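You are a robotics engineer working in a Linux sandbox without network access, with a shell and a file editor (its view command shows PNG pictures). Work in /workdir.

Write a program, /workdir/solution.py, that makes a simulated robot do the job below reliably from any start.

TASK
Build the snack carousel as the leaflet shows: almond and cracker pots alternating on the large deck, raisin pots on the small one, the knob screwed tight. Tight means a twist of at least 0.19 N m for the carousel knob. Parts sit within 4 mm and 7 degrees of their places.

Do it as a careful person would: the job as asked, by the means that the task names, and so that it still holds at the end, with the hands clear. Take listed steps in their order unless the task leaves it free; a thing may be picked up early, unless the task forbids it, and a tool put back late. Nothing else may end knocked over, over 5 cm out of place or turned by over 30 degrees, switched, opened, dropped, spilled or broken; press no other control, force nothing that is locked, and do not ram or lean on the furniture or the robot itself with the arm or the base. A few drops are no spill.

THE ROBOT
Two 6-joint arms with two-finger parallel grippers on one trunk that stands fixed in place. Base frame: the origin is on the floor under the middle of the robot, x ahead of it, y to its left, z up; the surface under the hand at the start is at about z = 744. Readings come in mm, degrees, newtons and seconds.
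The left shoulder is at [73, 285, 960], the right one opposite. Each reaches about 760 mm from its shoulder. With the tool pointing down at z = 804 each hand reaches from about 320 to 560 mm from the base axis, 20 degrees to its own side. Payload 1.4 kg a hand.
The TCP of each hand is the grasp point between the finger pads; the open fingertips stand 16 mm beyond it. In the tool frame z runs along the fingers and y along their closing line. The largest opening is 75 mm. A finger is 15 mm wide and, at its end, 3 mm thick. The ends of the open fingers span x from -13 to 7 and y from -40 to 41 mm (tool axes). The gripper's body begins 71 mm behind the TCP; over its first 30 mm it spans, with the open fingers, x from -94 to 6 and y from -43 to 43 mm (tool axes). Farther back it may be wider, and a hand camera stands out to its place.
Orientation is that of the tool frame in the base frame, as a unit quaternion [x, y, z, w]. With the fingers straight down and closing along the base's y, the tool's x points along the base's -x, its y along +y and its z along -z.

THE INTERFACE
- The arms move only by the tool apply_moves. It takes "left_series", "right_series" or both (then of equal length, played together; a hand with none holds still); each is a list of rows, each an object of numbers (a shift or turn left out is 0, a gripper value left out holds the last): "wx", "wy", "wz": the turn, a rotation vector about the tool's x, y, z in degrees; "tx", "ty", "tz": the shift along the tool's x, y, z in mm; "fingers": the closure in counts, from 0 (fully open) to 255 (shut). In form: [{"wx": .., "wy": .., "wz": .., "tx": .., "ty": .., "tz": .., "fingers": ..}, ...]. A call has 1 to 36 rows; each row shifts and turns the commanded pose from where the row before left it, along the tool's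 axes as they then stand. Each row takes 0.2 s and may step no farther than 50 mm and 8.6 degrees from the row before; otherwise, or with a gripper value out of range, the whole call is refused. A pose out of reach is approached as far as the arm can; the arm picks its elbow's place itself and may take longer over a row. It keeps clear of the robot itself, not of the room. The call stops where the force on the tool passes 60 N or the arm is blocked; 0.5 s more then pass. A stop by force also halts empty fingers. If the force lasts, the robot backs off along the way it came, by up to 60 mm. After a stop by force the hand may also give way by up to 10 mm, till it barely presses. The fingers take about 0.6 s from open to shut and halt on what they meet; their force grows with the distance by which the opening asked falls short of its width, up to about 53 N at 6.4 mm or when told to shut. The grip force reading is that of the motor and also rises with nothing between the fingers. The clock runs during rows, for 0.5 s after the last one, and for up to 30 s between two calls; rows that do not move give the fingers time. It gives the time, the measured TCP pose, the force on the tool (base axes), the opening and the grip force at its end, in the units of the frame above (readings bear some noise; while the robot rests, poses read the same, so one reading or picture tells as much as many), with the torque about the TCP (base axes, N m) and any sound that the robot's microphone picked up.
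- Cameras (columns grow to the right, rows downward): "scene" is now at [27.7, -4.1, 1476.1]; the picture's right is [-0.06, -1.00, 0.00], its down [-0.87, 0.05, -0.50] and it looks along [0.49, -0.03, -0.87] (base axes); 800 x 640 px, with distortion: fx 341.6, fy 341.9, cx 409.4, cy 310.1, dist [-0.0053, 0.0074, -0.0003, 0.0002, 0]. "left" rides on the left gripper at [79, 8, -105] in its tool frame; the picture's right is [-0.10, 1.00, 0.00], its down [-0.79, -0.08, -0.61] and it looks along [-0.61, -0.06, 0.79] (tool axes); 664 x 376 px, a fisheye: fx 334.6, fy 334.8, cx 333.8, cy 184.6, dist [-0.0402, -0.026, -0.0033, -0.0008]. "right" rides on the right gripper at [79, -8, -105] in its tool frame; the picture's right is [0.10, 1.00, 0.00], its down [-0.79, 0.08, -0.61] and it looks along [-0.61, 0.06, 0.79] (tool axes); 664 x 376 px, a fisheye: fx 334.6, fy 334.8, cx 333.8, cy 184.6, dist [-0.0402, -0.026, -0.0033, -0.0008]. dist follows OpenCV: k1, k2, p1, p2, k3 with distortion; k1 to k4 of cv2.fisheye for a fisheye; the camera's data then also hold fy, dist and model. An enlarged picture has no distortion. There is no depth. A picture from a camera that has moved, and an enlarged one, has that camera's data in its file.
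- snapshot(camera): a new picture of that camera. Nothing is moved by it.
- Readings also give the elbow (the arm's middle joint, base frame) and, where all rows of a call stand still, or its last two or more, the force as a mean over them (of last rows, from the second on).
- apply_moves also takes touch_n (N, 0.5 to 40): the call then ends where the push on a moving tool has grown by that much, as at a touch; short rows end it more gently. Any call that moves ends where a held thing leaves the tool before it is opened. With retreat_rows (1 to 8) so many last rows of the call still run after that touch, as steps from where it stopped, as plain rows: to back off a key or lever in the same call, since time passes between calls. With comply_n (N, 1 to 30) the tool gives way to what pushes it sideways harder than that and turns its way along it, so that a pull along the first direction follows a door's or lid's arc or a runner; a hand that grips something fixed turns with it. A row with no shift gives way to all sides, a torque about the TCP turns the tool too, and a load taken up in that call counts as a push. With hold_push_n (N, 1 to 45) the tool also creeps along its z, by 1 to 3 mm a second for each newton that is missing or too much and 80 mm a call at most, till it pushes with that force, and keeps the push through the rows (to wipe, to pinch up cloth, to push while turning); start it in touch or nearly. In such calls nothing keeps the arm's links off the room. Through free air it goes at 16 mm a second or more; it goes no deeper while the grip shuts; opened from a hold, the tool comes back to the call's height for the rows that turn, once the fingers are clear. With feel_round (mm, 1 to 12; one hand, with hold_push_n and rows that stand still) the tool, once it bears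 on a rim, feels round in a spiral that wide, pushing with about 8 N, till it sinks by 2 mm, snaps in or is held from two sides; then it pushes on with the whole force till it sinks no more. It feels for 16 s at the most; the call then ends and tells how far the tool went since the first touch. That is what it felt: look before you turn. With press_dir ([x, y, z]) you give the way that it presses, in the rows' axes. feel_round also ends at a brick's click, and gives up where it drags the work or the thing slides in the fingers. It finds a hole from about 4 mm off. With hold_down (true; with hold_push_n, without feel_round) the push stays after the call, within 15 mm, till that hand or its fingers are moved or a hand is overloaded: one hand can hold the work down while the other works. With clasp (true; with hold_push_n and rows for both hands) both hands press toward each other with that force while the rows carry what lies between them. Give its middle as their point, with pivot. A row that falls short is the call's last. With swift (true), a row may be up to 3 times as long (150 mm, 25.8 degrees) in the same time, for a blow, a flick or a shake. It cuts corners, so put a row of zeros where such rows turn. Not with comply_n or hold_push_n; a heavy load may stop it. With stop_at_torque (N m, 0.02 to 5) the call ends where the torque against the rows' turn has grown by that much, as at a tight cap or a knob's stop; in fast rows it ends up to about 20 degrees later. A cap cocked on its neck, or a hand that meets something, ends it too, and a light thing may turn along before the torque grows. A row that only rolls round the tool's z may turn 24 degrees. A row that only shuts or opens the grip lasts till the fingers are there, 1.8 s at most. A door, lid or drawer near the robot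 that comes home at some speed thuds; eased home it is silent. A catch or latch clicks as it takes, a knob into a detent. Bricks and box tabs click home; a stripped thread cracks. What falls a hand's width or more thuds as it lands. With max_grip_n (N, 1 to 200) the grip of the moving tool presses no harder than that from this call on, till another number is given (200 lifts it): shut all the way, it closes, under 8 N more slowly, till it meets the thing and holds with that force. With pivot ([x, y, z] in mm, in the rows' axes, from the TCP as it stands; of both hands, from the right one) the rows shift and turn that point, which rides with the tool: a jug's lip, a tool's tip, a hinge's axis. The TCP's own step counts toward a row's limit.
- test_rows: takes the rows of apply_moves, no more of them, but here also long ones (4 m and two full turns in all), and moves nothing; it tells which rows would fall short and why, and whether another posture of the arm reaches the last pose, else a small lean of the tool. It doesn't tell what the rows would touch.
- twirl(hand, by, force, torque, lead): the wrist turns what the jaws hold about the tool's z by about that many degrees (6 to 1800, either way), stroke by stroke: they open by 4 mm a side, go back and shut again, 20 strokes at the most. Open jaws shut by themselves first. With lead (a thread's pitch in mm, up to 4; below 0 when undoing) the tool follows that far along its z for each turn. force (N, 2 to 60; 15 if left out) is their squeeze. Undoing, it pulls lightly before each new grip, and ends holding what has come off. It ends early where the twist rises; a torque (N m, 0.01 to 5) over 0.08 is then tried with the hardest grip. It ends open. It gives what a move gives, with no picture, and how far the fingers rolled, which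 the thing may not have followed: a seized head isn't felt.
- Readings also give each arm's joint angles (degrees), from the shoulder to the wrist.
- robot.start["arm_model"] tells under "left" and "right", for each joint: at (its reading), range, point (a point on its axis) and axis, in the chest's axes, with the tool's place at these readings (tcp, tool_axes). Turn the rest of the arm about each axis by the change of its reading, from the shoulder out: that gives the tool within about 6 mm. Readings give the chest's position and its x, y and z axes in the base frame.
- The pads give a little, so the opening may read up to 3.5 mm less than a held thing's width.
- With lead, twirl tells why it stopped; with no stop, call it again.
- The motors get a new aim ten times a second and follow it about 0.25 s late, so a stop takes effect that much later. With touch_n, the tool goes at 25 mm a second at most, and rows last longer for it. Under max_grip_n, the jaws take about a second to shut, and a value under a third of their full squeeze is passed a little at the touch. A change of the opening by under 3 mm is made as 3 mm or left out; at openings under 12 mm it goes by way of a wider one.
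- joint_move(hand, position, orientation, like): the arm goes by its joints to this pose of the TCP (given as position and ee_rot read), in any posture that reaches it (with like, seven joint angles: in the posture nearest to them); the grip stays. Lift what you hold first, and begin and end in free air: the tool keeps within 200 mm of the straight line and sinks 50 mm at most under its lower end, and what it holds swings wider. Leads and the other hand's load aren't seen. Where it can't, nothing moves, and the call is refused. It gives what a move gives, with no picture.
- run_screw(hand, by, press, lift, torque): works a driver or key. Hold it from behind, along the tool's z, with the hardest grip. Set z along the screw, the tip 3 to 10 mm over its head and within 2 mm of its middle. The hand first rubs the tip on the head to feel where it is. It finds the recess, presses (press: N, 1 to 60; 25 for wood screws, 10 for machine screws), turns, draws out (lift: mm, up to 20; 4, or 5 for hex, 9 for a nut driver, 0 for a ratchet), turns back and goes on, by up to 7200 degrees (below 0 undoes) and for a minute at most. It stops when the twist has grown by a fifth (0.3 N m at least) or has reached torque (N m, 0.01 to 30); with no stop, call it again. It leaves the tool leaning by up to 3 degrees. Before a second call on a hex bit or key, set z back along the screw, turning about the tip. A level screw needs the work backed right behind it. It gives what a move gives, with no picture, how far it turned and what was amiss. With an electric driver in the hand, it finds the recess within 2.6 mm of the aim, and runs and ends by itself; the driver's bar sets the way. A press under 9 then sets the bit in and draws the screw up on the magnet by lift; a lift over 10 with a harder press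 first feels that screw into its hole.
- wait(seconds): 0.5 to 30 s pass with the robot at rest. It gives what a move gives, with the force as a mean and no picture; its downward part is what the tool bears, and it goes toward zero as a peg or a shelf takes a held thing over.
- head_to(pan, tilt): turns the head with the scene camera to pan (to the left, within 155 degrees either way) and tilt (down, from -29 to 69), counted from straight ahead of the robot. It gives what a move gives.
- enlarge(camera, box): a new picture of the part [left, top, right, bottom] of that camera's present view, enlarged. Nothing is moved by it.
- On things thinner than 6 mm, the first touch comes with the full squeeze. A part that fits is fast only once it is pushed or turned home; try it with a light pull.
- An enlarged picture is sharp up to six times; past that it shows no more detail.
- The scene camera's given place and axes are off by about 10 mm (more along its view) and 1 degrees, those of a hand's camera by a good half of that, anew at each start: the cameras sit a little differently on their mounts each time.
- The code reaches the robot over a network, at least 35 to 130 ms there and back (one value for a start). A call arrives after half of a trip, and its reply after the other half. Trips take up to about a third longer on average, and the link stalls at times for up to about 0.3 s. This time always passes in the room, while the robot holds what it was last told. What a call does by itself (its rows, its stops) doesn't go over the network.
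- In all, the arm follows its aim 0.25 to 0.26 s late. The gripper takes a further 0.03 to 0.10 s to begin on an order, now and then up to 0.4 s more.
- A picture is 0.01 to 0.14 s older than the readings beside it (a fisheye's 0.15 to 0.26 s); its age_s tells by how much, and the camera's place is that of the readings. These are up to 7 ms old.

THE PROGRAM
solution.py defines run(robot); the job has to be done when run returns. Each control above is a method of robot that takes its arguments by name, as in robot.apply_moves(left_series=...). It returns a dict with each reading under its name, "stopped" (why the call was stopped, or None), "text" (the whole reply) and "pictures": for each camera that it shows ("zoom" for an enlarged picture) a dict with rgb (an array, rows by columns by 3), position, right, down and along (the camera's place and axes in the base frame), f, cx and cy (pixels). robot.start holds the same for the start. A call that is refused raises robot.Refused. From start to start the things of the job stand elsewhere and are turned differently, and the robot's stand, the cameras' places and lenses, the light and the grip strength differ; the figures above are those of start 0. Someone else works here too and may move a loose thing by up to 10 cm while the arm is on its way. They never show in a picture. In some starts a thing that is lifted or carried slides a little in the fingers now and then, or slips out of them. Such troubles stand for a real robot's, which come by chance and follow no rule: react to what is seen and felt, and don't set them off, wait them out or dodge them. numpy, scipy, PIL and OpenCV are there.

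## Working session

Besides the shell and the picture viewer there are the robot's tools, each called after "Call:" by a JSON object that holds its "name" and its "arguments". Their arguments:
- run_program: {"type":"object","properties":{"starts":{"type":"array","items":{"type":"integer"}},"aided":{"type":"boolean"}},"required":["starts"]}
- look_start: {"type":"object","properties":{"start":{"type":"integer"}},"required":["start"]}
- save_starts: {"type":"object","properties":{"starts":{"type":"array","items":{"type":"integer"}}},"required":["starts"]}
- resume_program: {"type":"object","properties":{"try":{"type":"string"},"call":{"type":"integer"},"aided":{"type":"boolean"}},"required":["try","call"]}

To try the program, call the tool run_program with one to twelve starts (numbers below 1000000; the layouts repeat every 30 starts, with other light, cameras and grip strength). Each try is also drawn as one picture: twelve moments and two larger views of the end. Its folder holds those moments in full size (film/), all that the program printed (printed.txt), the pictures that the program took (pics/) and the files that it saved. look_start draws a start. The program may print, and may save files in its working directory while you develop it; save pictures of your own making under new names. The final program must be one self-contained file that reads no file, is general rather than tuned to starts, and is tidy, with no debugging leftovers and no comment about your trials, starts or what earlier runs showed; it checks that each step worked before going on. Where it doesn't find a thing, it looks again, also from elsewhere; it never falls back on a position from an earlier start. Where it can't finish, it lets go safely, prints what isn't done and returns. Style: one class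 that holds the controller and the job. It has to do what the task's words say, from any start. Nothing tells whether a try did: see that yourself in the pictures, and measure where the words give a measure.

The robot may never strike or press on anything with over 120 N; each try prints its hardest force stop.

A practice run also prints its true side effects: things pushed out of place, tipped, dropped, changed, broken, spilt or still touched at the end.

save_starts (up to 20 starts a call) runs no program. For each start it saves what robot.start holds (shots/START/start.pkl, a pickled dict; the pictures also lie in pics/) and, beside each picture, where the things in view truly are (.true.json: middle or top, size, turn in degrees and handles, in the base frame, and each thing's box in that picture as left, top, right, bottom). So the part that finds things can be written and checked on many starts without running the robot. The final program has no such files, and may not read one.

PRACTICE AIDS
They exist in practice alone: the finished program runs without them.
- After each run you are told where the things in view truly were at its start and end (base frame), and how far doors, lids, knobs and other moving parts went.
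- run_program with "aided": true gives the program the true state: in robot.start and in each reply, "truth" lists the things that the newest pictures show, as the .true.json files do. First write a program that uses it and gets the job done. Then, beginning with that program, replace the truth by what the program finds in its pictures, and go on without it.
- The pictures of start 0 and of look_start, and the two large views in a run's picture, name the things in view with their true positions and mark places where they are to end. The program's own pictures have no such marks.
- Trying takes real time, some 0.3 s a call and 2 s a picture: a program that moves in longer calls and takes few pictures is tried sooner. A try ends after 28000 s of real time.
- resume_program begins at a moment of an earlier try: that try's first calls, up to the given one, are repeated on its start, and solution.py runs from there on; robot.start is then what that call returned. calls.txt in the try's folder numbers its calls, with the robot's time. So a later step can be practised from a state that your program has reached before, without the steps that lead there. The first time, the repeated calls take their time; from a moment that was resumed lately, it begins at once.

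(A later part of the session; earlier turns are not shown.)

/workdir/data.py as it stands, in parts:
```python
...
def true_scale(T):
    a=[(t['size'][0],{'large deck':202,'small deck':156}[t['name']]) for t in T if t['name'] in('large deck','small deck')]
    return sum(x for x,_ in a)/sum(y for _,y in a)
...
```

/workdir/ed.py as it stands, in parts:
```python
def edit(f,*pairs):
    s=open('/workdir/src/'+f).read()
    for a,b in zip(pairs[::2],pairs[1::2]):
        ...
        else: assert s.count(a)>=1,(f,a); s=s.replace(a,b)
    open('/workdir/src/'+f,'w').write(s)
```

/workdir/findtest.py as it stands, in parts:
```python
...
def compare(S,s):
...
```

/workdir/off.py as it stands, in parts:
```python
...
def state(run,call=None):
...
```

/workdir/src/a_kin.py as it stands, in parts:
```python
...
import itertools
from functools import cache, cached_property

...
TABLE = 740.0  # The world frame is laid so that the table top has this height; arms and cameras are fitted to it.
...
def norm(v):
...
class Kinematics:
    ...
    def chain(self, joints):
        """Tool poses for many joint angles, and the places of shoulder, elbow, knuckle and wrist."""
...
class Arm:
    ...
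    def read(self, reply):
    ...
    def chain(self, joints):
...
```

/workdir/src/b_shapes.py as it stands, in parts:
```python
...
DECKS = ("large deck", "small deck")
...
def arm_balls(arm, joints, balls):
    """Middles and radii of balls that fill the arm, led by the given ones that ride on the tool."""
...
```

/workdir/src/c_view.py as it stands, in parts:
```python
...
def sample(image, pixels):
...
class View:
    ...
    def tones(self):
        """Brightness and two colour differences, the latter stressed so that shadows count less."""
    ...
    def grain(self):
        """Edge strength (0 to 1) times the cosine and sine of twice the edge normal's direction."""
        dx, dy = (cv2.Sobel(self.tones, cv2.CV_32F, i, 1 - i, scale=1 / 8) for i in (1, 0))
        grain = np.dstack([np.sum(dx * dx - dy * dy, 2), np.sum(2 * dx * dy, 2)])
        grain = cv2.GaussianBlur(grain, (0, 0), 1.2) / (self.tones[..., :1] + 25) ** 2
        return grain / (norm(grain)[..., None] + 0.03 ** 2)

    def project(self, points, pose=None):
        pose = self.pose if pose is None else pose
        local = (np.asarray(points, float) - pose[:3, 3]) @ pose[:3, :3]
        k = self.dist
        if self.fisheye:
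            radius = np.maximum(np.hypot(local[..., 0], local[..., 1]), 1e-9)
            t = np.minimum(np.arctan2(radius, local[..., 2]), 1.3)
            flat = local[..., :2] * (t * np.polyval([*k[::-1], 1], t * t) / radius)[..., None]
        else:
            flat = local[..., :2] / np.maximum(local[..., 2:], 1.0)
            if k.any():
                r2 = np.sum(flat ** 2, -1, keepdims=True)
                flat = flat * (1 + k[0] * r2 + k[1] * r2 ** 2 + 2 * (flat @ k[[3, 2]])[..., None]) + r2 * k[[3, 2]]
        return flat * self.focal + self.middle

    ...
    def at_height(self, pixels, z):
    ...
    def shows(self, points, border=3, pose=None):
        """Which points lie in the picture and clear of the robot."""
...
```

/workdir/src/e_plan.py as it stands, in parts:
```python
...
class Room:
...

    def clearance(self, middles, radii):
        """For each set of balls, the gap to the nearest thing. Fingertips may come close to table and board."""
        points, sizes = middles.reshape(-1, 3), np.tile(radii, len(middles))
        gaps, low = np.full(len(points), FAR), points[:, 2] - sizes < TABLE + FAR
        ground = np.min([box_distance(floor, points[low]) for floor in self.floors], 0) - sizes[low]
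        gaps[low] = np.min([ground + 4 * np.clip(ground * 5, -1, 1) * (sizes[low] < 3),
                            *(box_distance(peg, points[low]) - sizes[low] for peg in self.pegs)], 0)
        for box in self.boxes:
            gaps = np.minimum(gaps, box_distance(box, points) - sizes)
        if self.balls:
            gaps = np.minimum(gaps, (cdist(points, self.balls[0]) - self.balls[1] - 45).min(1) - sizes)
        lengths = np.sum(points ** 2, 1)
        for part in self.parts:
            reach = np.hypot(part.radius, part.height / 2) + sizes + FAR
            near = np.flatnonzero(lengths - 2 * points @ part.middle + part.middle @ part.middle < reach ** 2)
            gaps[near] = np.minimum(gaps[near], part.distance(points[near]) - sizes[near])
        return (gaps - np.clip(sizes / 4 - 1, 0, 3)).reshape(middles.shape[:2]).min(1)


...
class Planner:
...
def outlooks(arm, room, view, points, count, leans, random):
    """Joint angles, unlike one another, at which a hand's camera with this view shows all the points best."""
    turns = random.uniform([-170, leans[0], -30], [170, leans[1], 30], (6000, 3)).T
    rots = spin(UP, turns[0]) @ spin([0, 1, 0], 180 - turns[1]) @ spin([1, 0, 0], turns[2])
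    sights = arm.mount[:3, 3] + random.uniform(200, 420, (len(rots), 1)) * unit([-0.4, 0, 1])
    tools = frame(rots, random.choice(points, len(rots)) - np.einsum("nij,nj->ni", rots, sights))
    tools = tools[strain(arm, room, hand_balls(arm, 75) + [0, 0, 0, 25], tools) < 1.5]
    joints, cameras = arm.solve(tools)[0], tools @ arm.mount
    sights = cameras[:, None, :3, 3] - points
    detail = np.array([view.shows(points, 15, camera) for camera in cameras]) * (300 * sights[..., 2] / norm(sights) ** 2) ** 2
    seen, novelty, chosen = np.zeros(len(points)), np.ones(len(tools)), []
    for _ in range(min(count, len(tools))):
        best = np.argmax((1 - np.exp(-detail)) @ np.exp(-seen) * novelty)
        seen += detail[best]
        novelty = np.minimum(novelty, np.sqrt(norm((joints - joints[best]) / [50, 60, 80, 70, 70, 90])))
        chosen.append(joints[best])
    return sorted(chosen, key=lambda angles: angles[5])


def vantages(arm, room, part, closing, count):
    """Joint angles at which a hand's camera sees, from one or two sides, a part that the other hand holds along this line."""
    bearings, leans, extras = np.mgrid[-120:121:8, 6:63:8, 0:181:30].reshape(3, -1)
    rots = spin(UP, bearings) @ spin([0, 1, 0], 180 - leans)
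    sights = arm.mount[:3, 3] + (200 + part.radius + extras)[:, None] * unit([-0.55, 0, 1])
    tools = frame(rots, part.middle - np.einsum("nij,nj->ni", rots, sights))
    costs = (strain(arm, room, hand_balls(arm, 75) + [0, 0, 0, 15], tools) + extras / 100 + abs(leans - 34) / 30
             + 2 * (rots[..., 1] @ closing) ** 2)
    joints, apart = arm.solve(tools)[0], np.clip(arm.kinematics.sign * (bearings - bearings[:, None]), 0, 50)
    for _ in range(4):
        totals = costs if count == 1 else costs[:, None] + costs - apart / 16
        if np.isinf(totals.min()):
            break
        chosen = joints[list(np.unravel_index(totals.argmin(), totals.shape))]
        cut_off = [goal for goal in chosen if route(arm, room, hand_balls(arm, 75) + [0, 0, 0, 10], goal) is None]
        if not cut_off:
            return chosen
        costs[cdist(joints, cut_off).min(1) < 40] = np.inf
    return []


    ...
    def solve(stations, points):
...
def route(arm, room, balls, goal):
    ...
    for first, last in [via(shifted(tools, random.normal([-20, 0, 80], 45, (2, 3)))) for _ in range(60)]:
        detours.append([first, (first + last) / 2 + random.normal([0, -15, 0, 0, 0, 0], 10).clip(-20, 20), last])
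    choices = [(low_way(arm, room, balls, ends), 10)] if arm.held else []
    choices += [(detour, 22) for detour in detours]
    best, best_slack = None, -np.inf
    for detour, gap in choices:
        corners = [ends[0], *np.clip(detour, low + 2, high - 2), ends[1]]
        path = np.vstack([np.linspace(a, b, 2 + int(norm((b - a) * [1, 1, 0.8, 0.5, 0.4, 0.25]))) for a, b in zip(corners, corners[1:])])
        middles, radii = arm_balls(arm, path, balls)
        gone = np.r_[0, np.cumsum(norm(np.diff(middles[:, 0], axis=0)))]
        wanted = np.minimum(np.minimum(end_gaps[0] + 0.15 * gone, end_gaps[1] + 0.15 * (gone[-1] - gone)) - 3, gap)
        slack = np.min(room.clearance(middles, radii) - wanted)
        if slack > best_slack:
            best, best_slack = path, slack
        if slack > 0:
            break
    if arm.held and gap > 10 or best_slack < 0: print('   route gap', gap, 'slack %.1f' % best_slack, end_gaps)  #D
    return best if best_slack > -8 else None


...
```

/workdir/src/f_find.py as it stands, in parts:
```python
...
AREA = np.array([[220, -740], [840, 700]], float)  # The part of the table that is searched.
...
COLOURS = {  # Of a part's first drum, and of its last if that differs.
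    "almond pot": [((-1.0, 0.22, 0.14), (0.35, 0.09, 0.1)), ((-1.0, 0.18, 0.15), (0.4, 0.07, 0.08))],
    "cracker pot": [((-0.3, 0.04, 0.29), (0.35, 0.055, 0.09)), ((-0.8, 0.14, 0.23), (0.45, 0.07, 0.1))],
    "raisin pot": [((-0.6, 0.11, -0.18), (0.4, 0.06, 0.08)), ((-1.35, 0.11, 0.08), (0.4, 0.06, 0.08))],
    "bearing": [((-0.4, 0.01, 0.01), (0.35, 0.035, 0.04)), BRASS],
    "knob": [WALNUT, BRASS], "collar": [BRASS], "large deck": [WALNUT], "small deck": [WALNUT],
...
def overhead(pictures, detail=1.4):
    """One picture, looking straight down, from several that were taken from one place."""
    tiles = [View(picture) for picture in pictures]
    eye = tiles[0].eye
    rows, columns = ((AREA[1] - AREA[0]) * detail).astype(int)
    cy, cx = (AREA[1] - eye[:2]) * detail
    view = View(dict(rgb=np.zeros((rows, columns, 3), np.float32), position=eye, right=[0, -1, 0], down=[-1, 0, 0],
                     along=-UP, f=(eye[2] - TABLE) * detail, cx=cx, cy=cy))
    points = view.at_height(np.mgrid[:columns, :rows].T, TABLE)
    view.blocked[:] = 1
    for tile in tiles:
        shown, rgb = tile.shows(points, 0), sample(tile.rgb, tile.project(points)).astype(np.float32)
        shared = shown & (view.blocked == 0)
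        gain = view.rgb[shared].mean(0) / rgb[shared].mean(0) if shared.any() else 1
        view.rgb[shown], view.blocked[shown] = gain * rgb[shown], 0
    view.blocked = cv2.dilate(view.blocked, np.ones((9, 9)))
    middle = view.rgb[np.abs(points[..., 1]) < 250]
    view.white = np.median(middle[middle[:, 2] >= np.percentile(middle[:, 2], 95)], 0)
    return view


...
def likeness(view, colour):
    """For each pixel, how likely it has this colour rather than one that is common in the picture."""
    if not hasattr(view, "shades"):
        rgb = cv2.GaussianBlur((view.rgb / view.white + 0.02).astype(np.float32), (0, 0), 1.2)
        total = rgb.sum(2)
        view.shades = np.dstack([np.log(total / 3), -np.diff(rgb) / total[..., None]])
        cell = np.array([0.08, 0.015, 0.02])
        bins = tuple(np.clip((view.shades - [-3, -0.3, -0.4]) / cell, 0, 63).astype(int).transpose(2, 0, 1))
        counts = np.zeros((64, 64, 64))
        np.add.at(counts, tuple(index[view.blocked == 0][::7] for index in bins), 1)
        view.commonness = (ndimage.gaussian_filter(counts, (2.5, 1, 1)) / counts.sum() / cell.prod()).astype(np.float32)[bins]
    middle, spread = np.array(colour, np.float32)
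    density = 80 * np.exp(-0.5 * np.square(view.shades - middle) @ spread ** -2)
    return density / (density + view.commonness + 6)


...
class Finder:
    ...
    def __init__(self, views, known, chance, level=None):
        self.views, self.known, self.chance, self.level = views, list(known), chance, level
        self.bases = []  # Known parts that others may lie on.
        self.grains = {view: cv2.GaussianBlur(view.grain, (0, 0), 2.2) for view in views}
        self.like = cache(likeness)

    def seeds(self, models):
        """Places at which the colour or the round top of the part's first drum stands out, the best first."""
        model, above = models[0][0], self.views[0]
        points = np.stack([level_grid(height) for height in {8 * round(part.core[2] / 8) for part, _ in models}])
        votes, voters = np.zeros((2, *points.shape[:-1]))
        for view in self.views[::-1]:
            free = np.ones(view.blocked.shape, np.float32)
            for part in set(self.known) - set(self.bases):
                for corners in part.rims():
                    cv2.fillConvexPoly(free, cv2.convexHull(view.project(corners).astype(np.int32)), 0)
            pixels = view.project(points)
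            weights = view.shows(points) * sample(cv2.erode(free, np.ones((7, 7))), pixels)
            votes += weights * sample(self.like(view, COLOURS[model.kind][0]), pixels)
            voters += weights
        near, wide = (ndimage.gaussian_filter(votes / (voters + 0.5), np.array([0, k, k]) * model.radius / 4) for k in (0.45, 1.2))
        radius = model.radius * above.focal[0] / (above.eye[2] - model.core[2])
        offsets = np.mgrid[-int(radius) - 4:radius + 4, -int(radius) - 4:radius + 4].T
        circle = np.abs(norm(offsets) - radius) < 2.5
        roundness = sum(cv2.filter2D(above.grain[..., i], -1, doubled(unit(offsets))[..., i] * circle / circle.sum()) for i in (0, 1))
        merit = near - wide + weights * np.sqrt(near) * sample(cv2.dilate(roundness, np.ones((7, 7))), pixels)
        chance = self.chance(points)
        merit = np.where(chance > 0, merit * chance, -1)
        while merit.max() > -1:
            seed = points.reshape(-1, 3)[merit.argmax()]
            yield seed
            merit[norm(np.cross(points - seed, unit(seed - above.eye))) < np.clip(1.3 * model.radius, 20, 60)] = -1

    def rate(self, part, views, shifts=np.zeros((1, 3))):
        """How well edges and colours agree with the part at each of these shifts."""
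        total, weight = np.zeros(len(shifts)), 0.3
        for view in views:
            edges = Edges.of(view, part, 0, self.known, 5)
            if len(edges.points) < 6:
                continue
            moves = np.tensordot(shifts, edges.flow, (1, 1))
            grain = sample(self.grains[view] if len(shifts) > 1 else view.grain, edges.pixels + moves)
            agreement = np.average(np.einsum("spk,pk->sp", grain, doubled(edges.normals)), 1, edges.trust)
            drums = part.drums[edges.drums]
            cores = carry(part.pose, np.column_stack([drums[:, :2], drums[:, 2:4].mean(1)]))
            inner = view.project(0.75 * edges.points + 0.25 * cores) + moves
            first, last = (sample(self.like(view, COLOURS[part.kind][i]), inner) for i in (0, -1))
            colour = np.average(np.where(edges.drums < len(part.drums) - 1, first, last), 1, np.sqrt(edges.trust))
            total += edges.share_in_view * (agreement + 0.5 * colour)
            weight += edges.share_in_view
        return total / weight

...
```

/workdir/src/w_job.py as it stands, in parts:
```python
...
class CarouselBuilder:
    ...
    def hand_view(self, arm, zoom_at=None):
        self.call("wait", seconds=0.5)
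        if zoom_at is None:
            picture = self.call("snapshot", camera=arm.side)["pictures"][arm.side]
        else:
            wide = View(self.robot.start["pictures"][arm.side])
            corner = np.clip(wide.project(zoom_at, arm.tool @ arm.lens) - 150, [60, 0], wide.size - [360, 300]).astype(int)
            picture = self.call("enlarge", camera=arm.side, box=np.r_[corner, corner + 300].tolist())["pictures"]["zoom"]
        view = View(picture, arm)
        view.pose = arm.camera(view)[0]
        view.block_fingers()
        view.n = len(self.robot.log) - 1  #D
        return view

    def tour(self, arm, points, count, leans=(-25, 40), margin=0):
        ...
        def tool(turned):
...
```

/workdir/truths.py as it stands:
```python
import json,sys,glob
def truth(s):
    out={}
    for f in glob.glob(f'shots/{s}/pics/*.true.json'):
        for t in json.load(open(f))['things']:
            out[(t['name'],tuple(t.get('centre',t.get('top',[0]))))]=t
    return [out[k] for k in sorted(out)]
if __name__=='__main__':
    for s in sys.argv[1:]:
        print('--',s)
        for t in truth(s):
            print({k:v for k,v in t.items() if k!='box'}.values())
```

```bash
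cd /workdir && export OMP_NUM_THREADS=1 OPENBLAS_NUM_THREADS=1; grep -n "clearance(" src/[a-w]_*.py | cut -c1-170; cat > e1.py <<'E'
from ed import edit
import re
edit('e_plan.py','''    def clearance(self, middles, radii):
        """For each set of balls, the gap to the nearest thing. Fingertips may come close to table and board."""
''','''    def clearance(self, arm, joints, balls):
        """For each set of joint angles, the gap between the nearest thing and the arm with these balls on its tool."""
        return np.concatenate([self.gaps(*arm_balls(arm, some, balls)) for some in np.array_split(joints, 1 + len(joints) // 200)])

    def gaps(self, middles, radii):
        """For each set of balls, the gap to the nearest thing. Fingertips may come close to table and board."""
''','''        middles, radii = arm_balls(arm, path, balls)
        gone = np.r_[0, np.cumsum(norm(np.diff(middles[:, 0], axis=0)))]
''','''        gone = np.r_[0, np.cumsum(norm(np.diff(arm.chain(path)[0][:, :3, 3], axis=0)))]
''','room.clearance(middles, radii)','room.clearance(arm, path, balls)',
'''    joints, apart = arm.solve(tools)[0], np.clip''','''    tools, bearings, costs = (values[costs.argsort()[:400]] for values in (tools, bearings, costs))
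    joints, apart = arm.solve(tools)[0], np.clip''',
'''    sights = cameras[:, None, :3, 3] - points
    detail = np.array([view.shows(points, 15, camera) for camera in cameras]) * (300 * sights[..., 2] / norm(sights) ** 2) ** 2
''','''    detail = np.array([view.shows(points, 15, camera) * (300 * sights[:, 2] / norm(sights) ** 2) ** 2
                       for camera in cameras for sights in [camera[:3, 3] - points]])
''')
for f in('e_plan.py','w_job.py'):
    s=open('src/'+f).read(); s=re.sub(r'clearance\(\*arm_balls\((.*)\)\)',r'clearance(\1)',s); open('src/'+f,'w').write(s)
edit('f_find.py',('''    points = view.at_height(np.mgrid[:columns''','''    return view
'''),'''    corners = np.float32([[0.3, 0.2], [0.7, 0.2], [0.3, 0.8], [0.7, 0.8]] * view.size)
    view.blocked[:] = 1
    for tile in tiles:
        warp = cv2.getPerspectiveTransform(np.float32(tile.project(view.at_height(corners, TABLE))), corners)
        rgb, blocked = (cv2.warpPerspective(image, warp, view.size, borderValue=255) for image in (tile.rgb, tile.blocked))
        shown = blocked == 0
        shared = shown & (view.blocked == 0)
        gain = view.rgb[shared].mean(0, float) / rgb[shared].mean(0) if shared.any() else 1
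        view.rgb[shown], view.blocked[shown] = gain * rgb[shown], 0
    view.blocked = cv2.dilate(view.blocked, np.ones((9, 9)))
    middle = view.rgb[::2, np.abs(AREA[1, 1] - np.arange(columns) / detail) < 250].reshape(-1, 3)
    view.white = np.median(middle[middle[:, 2] >= np.percentile(middle[:, 2], 95)], 0)
''','''    """For each pixel, how likely''','''    """For every other pixel, how likely''',
'rgb = cv2.GaussianBlur((view.rgb / view.white + 0.02).astype(np.float32), (0, 0), 1.2)','rgb = cv2.GaussianBlur(np.float32(view.rgb), (0, 0), 1.2)[::2, ::2] / np.float32(view.white) + 0.02',
'''        self.grains = {view: cv2.GaussianBlur(view.grain, (0, 0), 2.2) for view in views}
        self.like = cache(likeness)
''','''        self.grains = {view: cv2.GaussianBlur(view.grain, (0, 0), 2.1)[::2, ::2].copy() for view in views}
        self.likeness = lru_cache(2 * len(views))(likeness)

    def like(self, view, colour, pixels):
        return sample(self.likeness(view, colour), pixels / 2)
''','index[view.blocked == 0][::7]','index[view.blocked[::2, ::2] == 0][::2]',
'sample(self.like(view, COLOURS[model.kind][0]), pixels)','self.like(view, COLOURS[model.kind][0], pixels)',
'sample(self.like(view, COLOURS[part.kind][i]), inner)','self.like(view, COLOURS[part.kind][i], inner)',
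'''            grain = sample(self.grains[view] if len(shifts) > 1 else view.grain, edges.pixels + moves)
''','''            pixels = edges.pixels + moves
            grain = sample(self.grains[view], pixels / 2) if len(shifts) > 1 else sample(view.grain, pixels)
''')
edit('a_kin.py','import cache, cached_property','import cached_property, lru_cache')
edit('c_view.py',('''        dx, dy = (cv2.Sobel(self.tones''','''    def project'''),'''        grain = np.zeros((*self.blocked.shape, 2), np.float32)
        for tone in self.tones.transpose(2, 0, 1):
            dx, dy = (cv2.Sobel(tone, cv2.CV_32F, i, 1 - i, scale=1 / 8) for i in (1, 0))
            grain[..., 0] += dx * dx - dy * dy
            grain[..., 1] += 2 * dx * dy
        grain = cv2.GaussianBlur(grain, (0, 0), 1.2)
        grain /= (np.hypot(grain[..., 0], grain[..., 1]) + (0.03 * (self.tones[..., 0] + 25)) ** 2)[..., None]
        return grain

''')
E
python3 e1.py; grep -n "clearance(" src/[a-w]_*.py | cut -c1-170 | tail -8; python3 t.py | grep -v find; python3 findtest.py '020_start36' '020_start43' '020_start46' '020_start57' | grep -v -E '^\[|calib' | cut -c1-200 | grep -E "runs|spacer|almond"
```

```text
src/e_plan.py:30:    def clearance(self, middles, radii):
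src/e_plan.py:89:        fit[fit] = room.clearance(*arm_balls(arm, joints[fit], balls[::-9])) > 0
src/e_plan.py:91:        clearance = room.clearance(*arm_balls(arm, joints, balls))
src/e_plan.py:233:    clearance[leeway > -1] = room.clearance(*arm_balls(arm, joints[leeway > -1], balls[::-2]))
src/e_plan.py:255:    end_gaps = room.clearance(*arm_balls(arm, ends, balls))
src/e_plan.py:276:        slack = np.min(room.clearance(middles, radii) - wanted)
src/w_job.py:128:        clearance = self.room().clearance(*arm_balls(arm, joints, self.balls(arm, opening)))
src/e_plan.py:30:    def clearance(self, arm, joints, balls):
src/e_plan.py:93:        fit[fit] = room.clearance(arm, joints[fit], balls[::-9]) > 0
src/e_plan.py:95:        clearance = room.clearance(arm, joints, balls)
src/e_plan.py:238:    clearance[leeway > -1] = room.clearance(arm, joints[leeway > -1], balls[::-2])
src/e_plan.py:260:    end_gaps = room.clearance(arm, ends, balls)
src/e_plan.py:280:        slack = np.min(room.clearance(arm, path, balls) - wanted)
src/w_job.py:128:        clearance = self.room().clearance(arm, joints, self.balls(arm, opening))
loaded 133
tour 284
tour 284
calib 7 8 1.0068117497479683
tour 312
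tour 312
calib 18 26 1.011134558210912
tour 487
end 487
outlooks 35
 plan left bearing [ 367. -193.  755.] tilt 0 lean -55 hold 3 cost 6.0 take 4.5 stops 0 seat
plan 16
 plan right almond pot [ 465. -220.  779.] tilt 0 lean 0 hold 0 cost 6.7 take 1.3 stops 1 (array([ 410., -350.,  779.]), array([0., 0., 1.]))
plan 25
vant 28Traceback (most recent call last):
  File "/workdir/findtest.py", line 26, in <module>
    x.survey(); s=int(run.split('start')[1])
    ~~~~~~~~^^
TypeError: CarouselBuilder.survey() missing 2 required positional arguments: 'pan' and 'tilt'
```

```bash
cd /workdir && export OMP_NUM_THREADS=1 OPENBLAS_NUM_THREADS=1; sed -i 's/x.survey(); s=/x.survey(0,57); s=/' findtest.py; (for s in 36 43; do python3 mock2.py 020_start$s > mk/$s.txt 2>&1; done) & (python3 findtest.py '020_start36' '020_start43' '020_start46' '020_start57' | grep -v -E '^\[|calib' | cut -c1-200 | grep -E "runs|spacer"; for s in 46 57; do python3 mock2.py 020_start$s > mk/$s.txt 2>&1; done); wait; grep spacer runs/020_start46/printed.txt; cat > mks.sh <<'E'
for s in "$@"; do echo "== $s"; grep -v -E 'peck|closed|slide|STEP|turn |stroke gap|sank|first|carousel is built' mk/$s.txt | awk '!/^ plan/ || !/stops 0 seat/ || /cost ([7-9]|[0-9][0-9])\./' | cut -c1-130 | uniq | head -${N:-20}; done
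E
chmod +x mks.sh; ./mks.sh 36 43 46 57
```

```text
  find long spacer 0.95/0*
  find short spacer 0.89/34*
runs/020_start36 47s scale 0.9516 (0.9497) med 1.2 short spacer[ 2. -8.  2.]/35(90) cracker pot[1. 4. 0.]/65(67) missing {}
  find long spacer 0.89/92*
  find short spacer 0.93/0*
runs/020_start43 20s scale 1.0232 (1.0307) med 0.6 large deck[ 4.  1. -8.]/0(0) small deck[-1. -6.  2.]/0(0) raisin pot[ 4.  1. -0.]/89(90) raisin pot[-1. -3.  1.]/91(90) long spacer[  5. -22.   1.]/9
  find long spacer 0.88/0*
  find short spacer 0.92/0*
runs/020_start46 47s scale 1.0131 (1.0084) med 1.4 large deck[-0.  3.  1.]/0(0) small deck[-0.  5.  1.]/0(0) missing {}
  find long spacer 0.93/0*
  find short spacer 0.94/0*
runs/020_start57 18s scale 0.9549 (0.9553) med 1.3 raisin pot[ 4. -1.  1.]/89(90) cracker pot[ 3. -2. -1.]/12(14) almond pot[ 2. -6. -1.]/14(17) missing {}
  find long spacer 0.85/0 0.86/0
  find short spacer 0.86/0
  find long spacer 0.85/0 0.86/0*
  find short spacer 0.86/0*
  find long spacer 0.92/0*
  find short spacer 0.90/0*
== 36
 plan right bearing [ 463. -190.  754.] tilt 0 lean -50 hold 3 cost 8.6 take 4.8 stops 0 seat
 plan left cracker pot [497. -49. 771.] tilt 65 lean 35 hold 0 cost 7.6 take 2.2 stops 1 (array([380., -20., 769.]), array([0., 0.
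   route gap 22 slack -34.1 [27.  22.1]
   route gap 22 slack -12.4 [27.  16.2]
   route gap 22 slack -33.1 [27.  22.3]
   route gap 22 slack -12.3 [27.  16.7]
   route gap 22 slack -33.8 [27.  26.6]
   route gap 22 slack -8.9 [27.  26.6]
   route gap 22 slack 1.5 [25.9 18.5]
   strokes left 142.5 60.00000000000001
MOCK 020_start36 389 calls 715 s, cpu 91
== 43
 plan right almond pot [576. -77. 773.] tilt 12 lean -35 hold 0 cost 7.6 take 2.3 stops 1 (array([380., -60., 771.]), array([0., 0
   route gap 22 slack -32.5 [27. 24.]
   route gap 22 slack -14.0 [27. 24.]
   route gap 22 slack -30.1 [27. 25.]
   route gap 22 slack -15.5 [27.  24.3]
   route gap 22 slack -11.5 [27.  19.3]
   route gap 22 slack -6.2 [27.  26.8]
   route gap 22 slack -29.5 [27.  25.4]
   route gap 22 slack -14.6 [27.  23.8]
 plan right long spacer [ 633. -191.  754.] tilt 91 lean 45 hold 1 cost 7.1 take 3.4 stops 0 seat
   route gap 22 slack -1.5 [13.5 27. ]
 plan right raisin pot [ 438. -549.  761.] tilt 92 lean -140 hold 2 cost 18.3 take 4.6 stops 1 (array([ 470., -270.,  770.]), arra
   strokes left 135.0 60.00000000000001
MOCK 020_start43 405 calls 740 s, cpu 126
== 46
 plan right long spacer [450. -80. 760.] tilt 0 lean 0 hold 0 cost 6.8 take 1.3 stops 1 (array([ 400., -350.,  769.]), array([0., 
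   route gap 22 slack -1.6 [-1. 27.]
   route gap 22 slack -7.4 [27. 27.]
   route gap 22 slack -9.1 [27. 27.]
   route gap 22 slack -9.2 [27. 27.]
   route gap 22 slack -7.4 [27.  24.8]
   route gap 22 slack -8.0 [27.  12.9]
   route gap 22 slack -2.3 [27.  18.5]
   strokes left 142.5 29.999999999999993
MOCK 020_start46 386 calls 760 s, cpu 122
== 57
   route gap 22 slack -13.7 [27.  15.4]
   route gap 22 slack -17.1 [27. 27.]
   route gap 22 slack -27.8 [27. 27.]
   route gap 22 slack -7.2 [27.  24.8]
 plan right raisin pot [ 401. -643.  761.] tilt 90 lean -135 hold 0 cost 18.0 take 4.1 stops 1 (array([ 440., -270.,  768.]), arra
   strokes right 150.0 45.00000000000001
MOCK 020_start57 369 calls 719 s, cpu 79
```

```bash
cd /workdir && export OMP_NUM_THREADS=1 OPENBLAS_NUM_THREADS=1; cat > chk.py <<'E'
import sys; from findtest import *; from off import state
for run in [r[5:] for a in sys.argv[1:] for r in sorted(glob.glob('runs/'+a)) if os.path.exists(r+'/state.pkl')]:
    x=state(run); s=int(run.split('start')[1]); print(run,'scale %.4f (%.4f)'%(x.scene.scale,true_scale(truth(s%30))),compare(x.scene,s),[round(p.lowest-TABLE,1) for p in x.scene.loose if p.kind in DECKS])
E
python3 chk.py '020*' '018*' | sed 's/np.float64//g'; grep -E "short|deck|calib" runs/020_start36/printed.txt;  grep -E "deck|calib" runs/020_start43/printed.txt; python3 -c "
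from truths import truth
for s in range(30):
    T=truth(s); z=min(t['foot_top_z'][0] for t in T); print(s,[(t['foot_top_z'][0]-[u for u in T if u['name']=='thrust bearing'][0]['foot_top_z'][0],t['tilt']) for t in T if 'deck' in t['name']],end='; ')
"; cat show.py
```

```text
020_start36 scale 0.9509 (0.9497) med 0.9 raisin pot[ 7. -7. -9.]/0(0) short spacer[ 2. -9.  2.]/35(90) cracker pot[1. 3. 0.]/65(67) missing {} [(8.6), (8.5)]
020_start43 scale 1.0221 (1.0307) med 0.6 large deck[ 4.  1. -7.]/0(0) small deck[-2. -6.  3.]/0(0) raisin pot[ 4.  1. -0.]/89(90) long spacer[  4. -22.   4.]/88(90) missing {} [(0.3), (9.2)]
020_start46 scale 1.0126 (1.0084) med 1.6 large deck[0. 3. 2.]/0(0) small deck[-0.  5.  2.]/0(0) almond pot[ 11. -31.   1.]/0(0) missing {} [(9.0), (9.0)]
020_start57 scale 0.9555 (0.9553) med 1.3 raisin pot[ 4. -1.  0.]/89(90) cracker pot[ 3. -2. -1.]/12(14) almond pot[ 2. -6. -1.]/14(17) missing {} [(8.6), (8.6)]
018_start0 scale 0.9498 (0.9525) med 0.6  missing {} [(8.5), (8.5)]
018_start10 scale 0.9517 (0.9609) med 0.9 small deck[ 0. -3.  0.]/0(0) collar[ 3. -3. -5.]/35(36) missing {} [(8.5), (8.5)]
018_start19 scale 1.0719 (1.0698) med 1.0  missing {} [(9.6), (9.6)]
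018_start5 scale 1.0238 (1.0251) med 0.8  missing {} [(9.2), (9.2)]
  find large deck 1.01/0*
  find small deck 0.93/0*
calib 7 8 0.9526847372248574
calib 11 19 0.9514616234914475
  find short spacer 0.89/35*
  find large deck 0.96/0*
  find small deck 0.86/0*
calib 7 8 1.0245439699584131
calib 11 19 1.028897538433616
0 [(0.0, 0), (0.0, 0)]; 1 [(0.0, 0), (0.0, 0)]; 2 [(0.0, 0), (0.0, 0)]; 3 [(8.0, 0), (8.0, 0)]; 4 [(12.0, 0), (12.0, 0)]; 5 [(0.0, 0), (0.0, 0)]; 6 [(1.0, 0), (1.0, 0)]; 7 [(1.0, 0), (1.0, 0)]; 8 [(12.0, 0), (12.0, 0)]; 9 [(0.0, 0), (0.0, 0)]; 10 [(0.0, 0), (0.0, 0)]; 11 [(10.0, 0), (10.0, 0)]; 12 [(12.0, 0), (12.0, 0)]; 13 [(-1.0, 0), (-1.0, 0)]; 14 [(11.0, 0), (11.0, 0)]; 15 [(0.0, 0), (0.0, 0)]; 16 [(-1.0, 0), (-1.0, 0)]; 17 [(-1.0, 0), (-1.0, 0)]; 18 [(9.0, 0), (9.0, 0)]; 19 [(-1.0, 0), (-1.0, 0)]; 20 [(-1.0, 0), (-1.0, 0)]; 21 [(0.0, 0), (0.0, 0)]; 22 [(0.0, 0), (0.0, 0)]; 23 [(9.0, 0), (9.0, 0)]; 24 [(1.0, 0), (1.0, 0)]; 25 [(0.0, 0), (0.0, 0)]; 26 [(8.0, 0), (8.0, 0)]; 27 [(11.0, 0), (11.0, 0)]; 28 [(1.0, 0), (1.0, 0)]; 29 [(0.0, 0), (0.0, 0)]; """show.py RUN n1 n2 ... : pictures of those calls with the believed outlines -> m.png"""
import sys; from data import *; load()
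run=sys.argv[1]; run=run if run.startswith('runs') else glob.glob('runs/%s*'%run)[0]
L=pickle.load(open(run+'/log.pkl','rb')); S=pickle.load(open(run+'/state.pkl','rb')); F=pics(run)
ns=[i for i,(n,k,r) in enumerate(L) if i and r['pictures']]; F=dict(zip(ns[::-1],F[::-1]))
ims=[]
for n in map(int,sys.argv[2:]):
    v=View(pic(F[n])); im=v.rgb.copy()
    if n in S['views']:
        v.pose=S['views'][n][0]; v.blocked=np.unpackbits(S["views"][n][2])[:v.blocked.size].reshape(v.blocked.shape); im=draw(v,[Part(*p) for p in S['views'][n][1]]); im[v.blocked>0,0]+=25
    k=664/max(im.shape[:2]); im=cv2.resize(im,None,fx=k,fy=k,interpolation=cv2.INTER_AREA)
    cv2.putText(im,str(n),(5,20),0,.7,(255,255,0),2); ims.append(im)
tile(ims,min(len(ims),2 if len(ims)<7 else 3))
```

```bash
cd /workdir && ls && wc -l src/*.py
```

```text
armfit.py
ba.py
chk.py
cmdlog.py
cols.pkl
cols.py
data.py
e1.py
ed.py
ekftest.py
feet.pkl
findtest.py
fingerfit.py
fitall.py
fits.pkl
fits2.pkl
fits3.pkl
jl.py
lg.sh
m.png
m2.png
mk
mk.py
mks.sh
mock.py
mock2.py
mont.py
mounts.pkl
ms.py
off.py
pics
plot.py
runs
shots
show.py
solution.py
src
start0
stats.py
t.py
t2.py
truths.py
   285 src/a_kin.py
   212 src/b_shapes.py
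   249 src/c_view.py
   142 src/d_estimate.py
   298 src/e_plan.py
   189 src/f_find.py
   268 src/g_room.py
   689 src/w_job.py
    15 src/x1.py
    21 src/x2.py
    26 src/x3.py
    32 src/x4.py
    18 src/x5.py
    72 src/x6.py
     1 src/x7.py
    14 src/x8.py
     2 src/x9.py
     2 src/x_19.py
    33 src/x_common.py
    51 src/x_rec.py
    24 src/x_view.py
  2643 total
```

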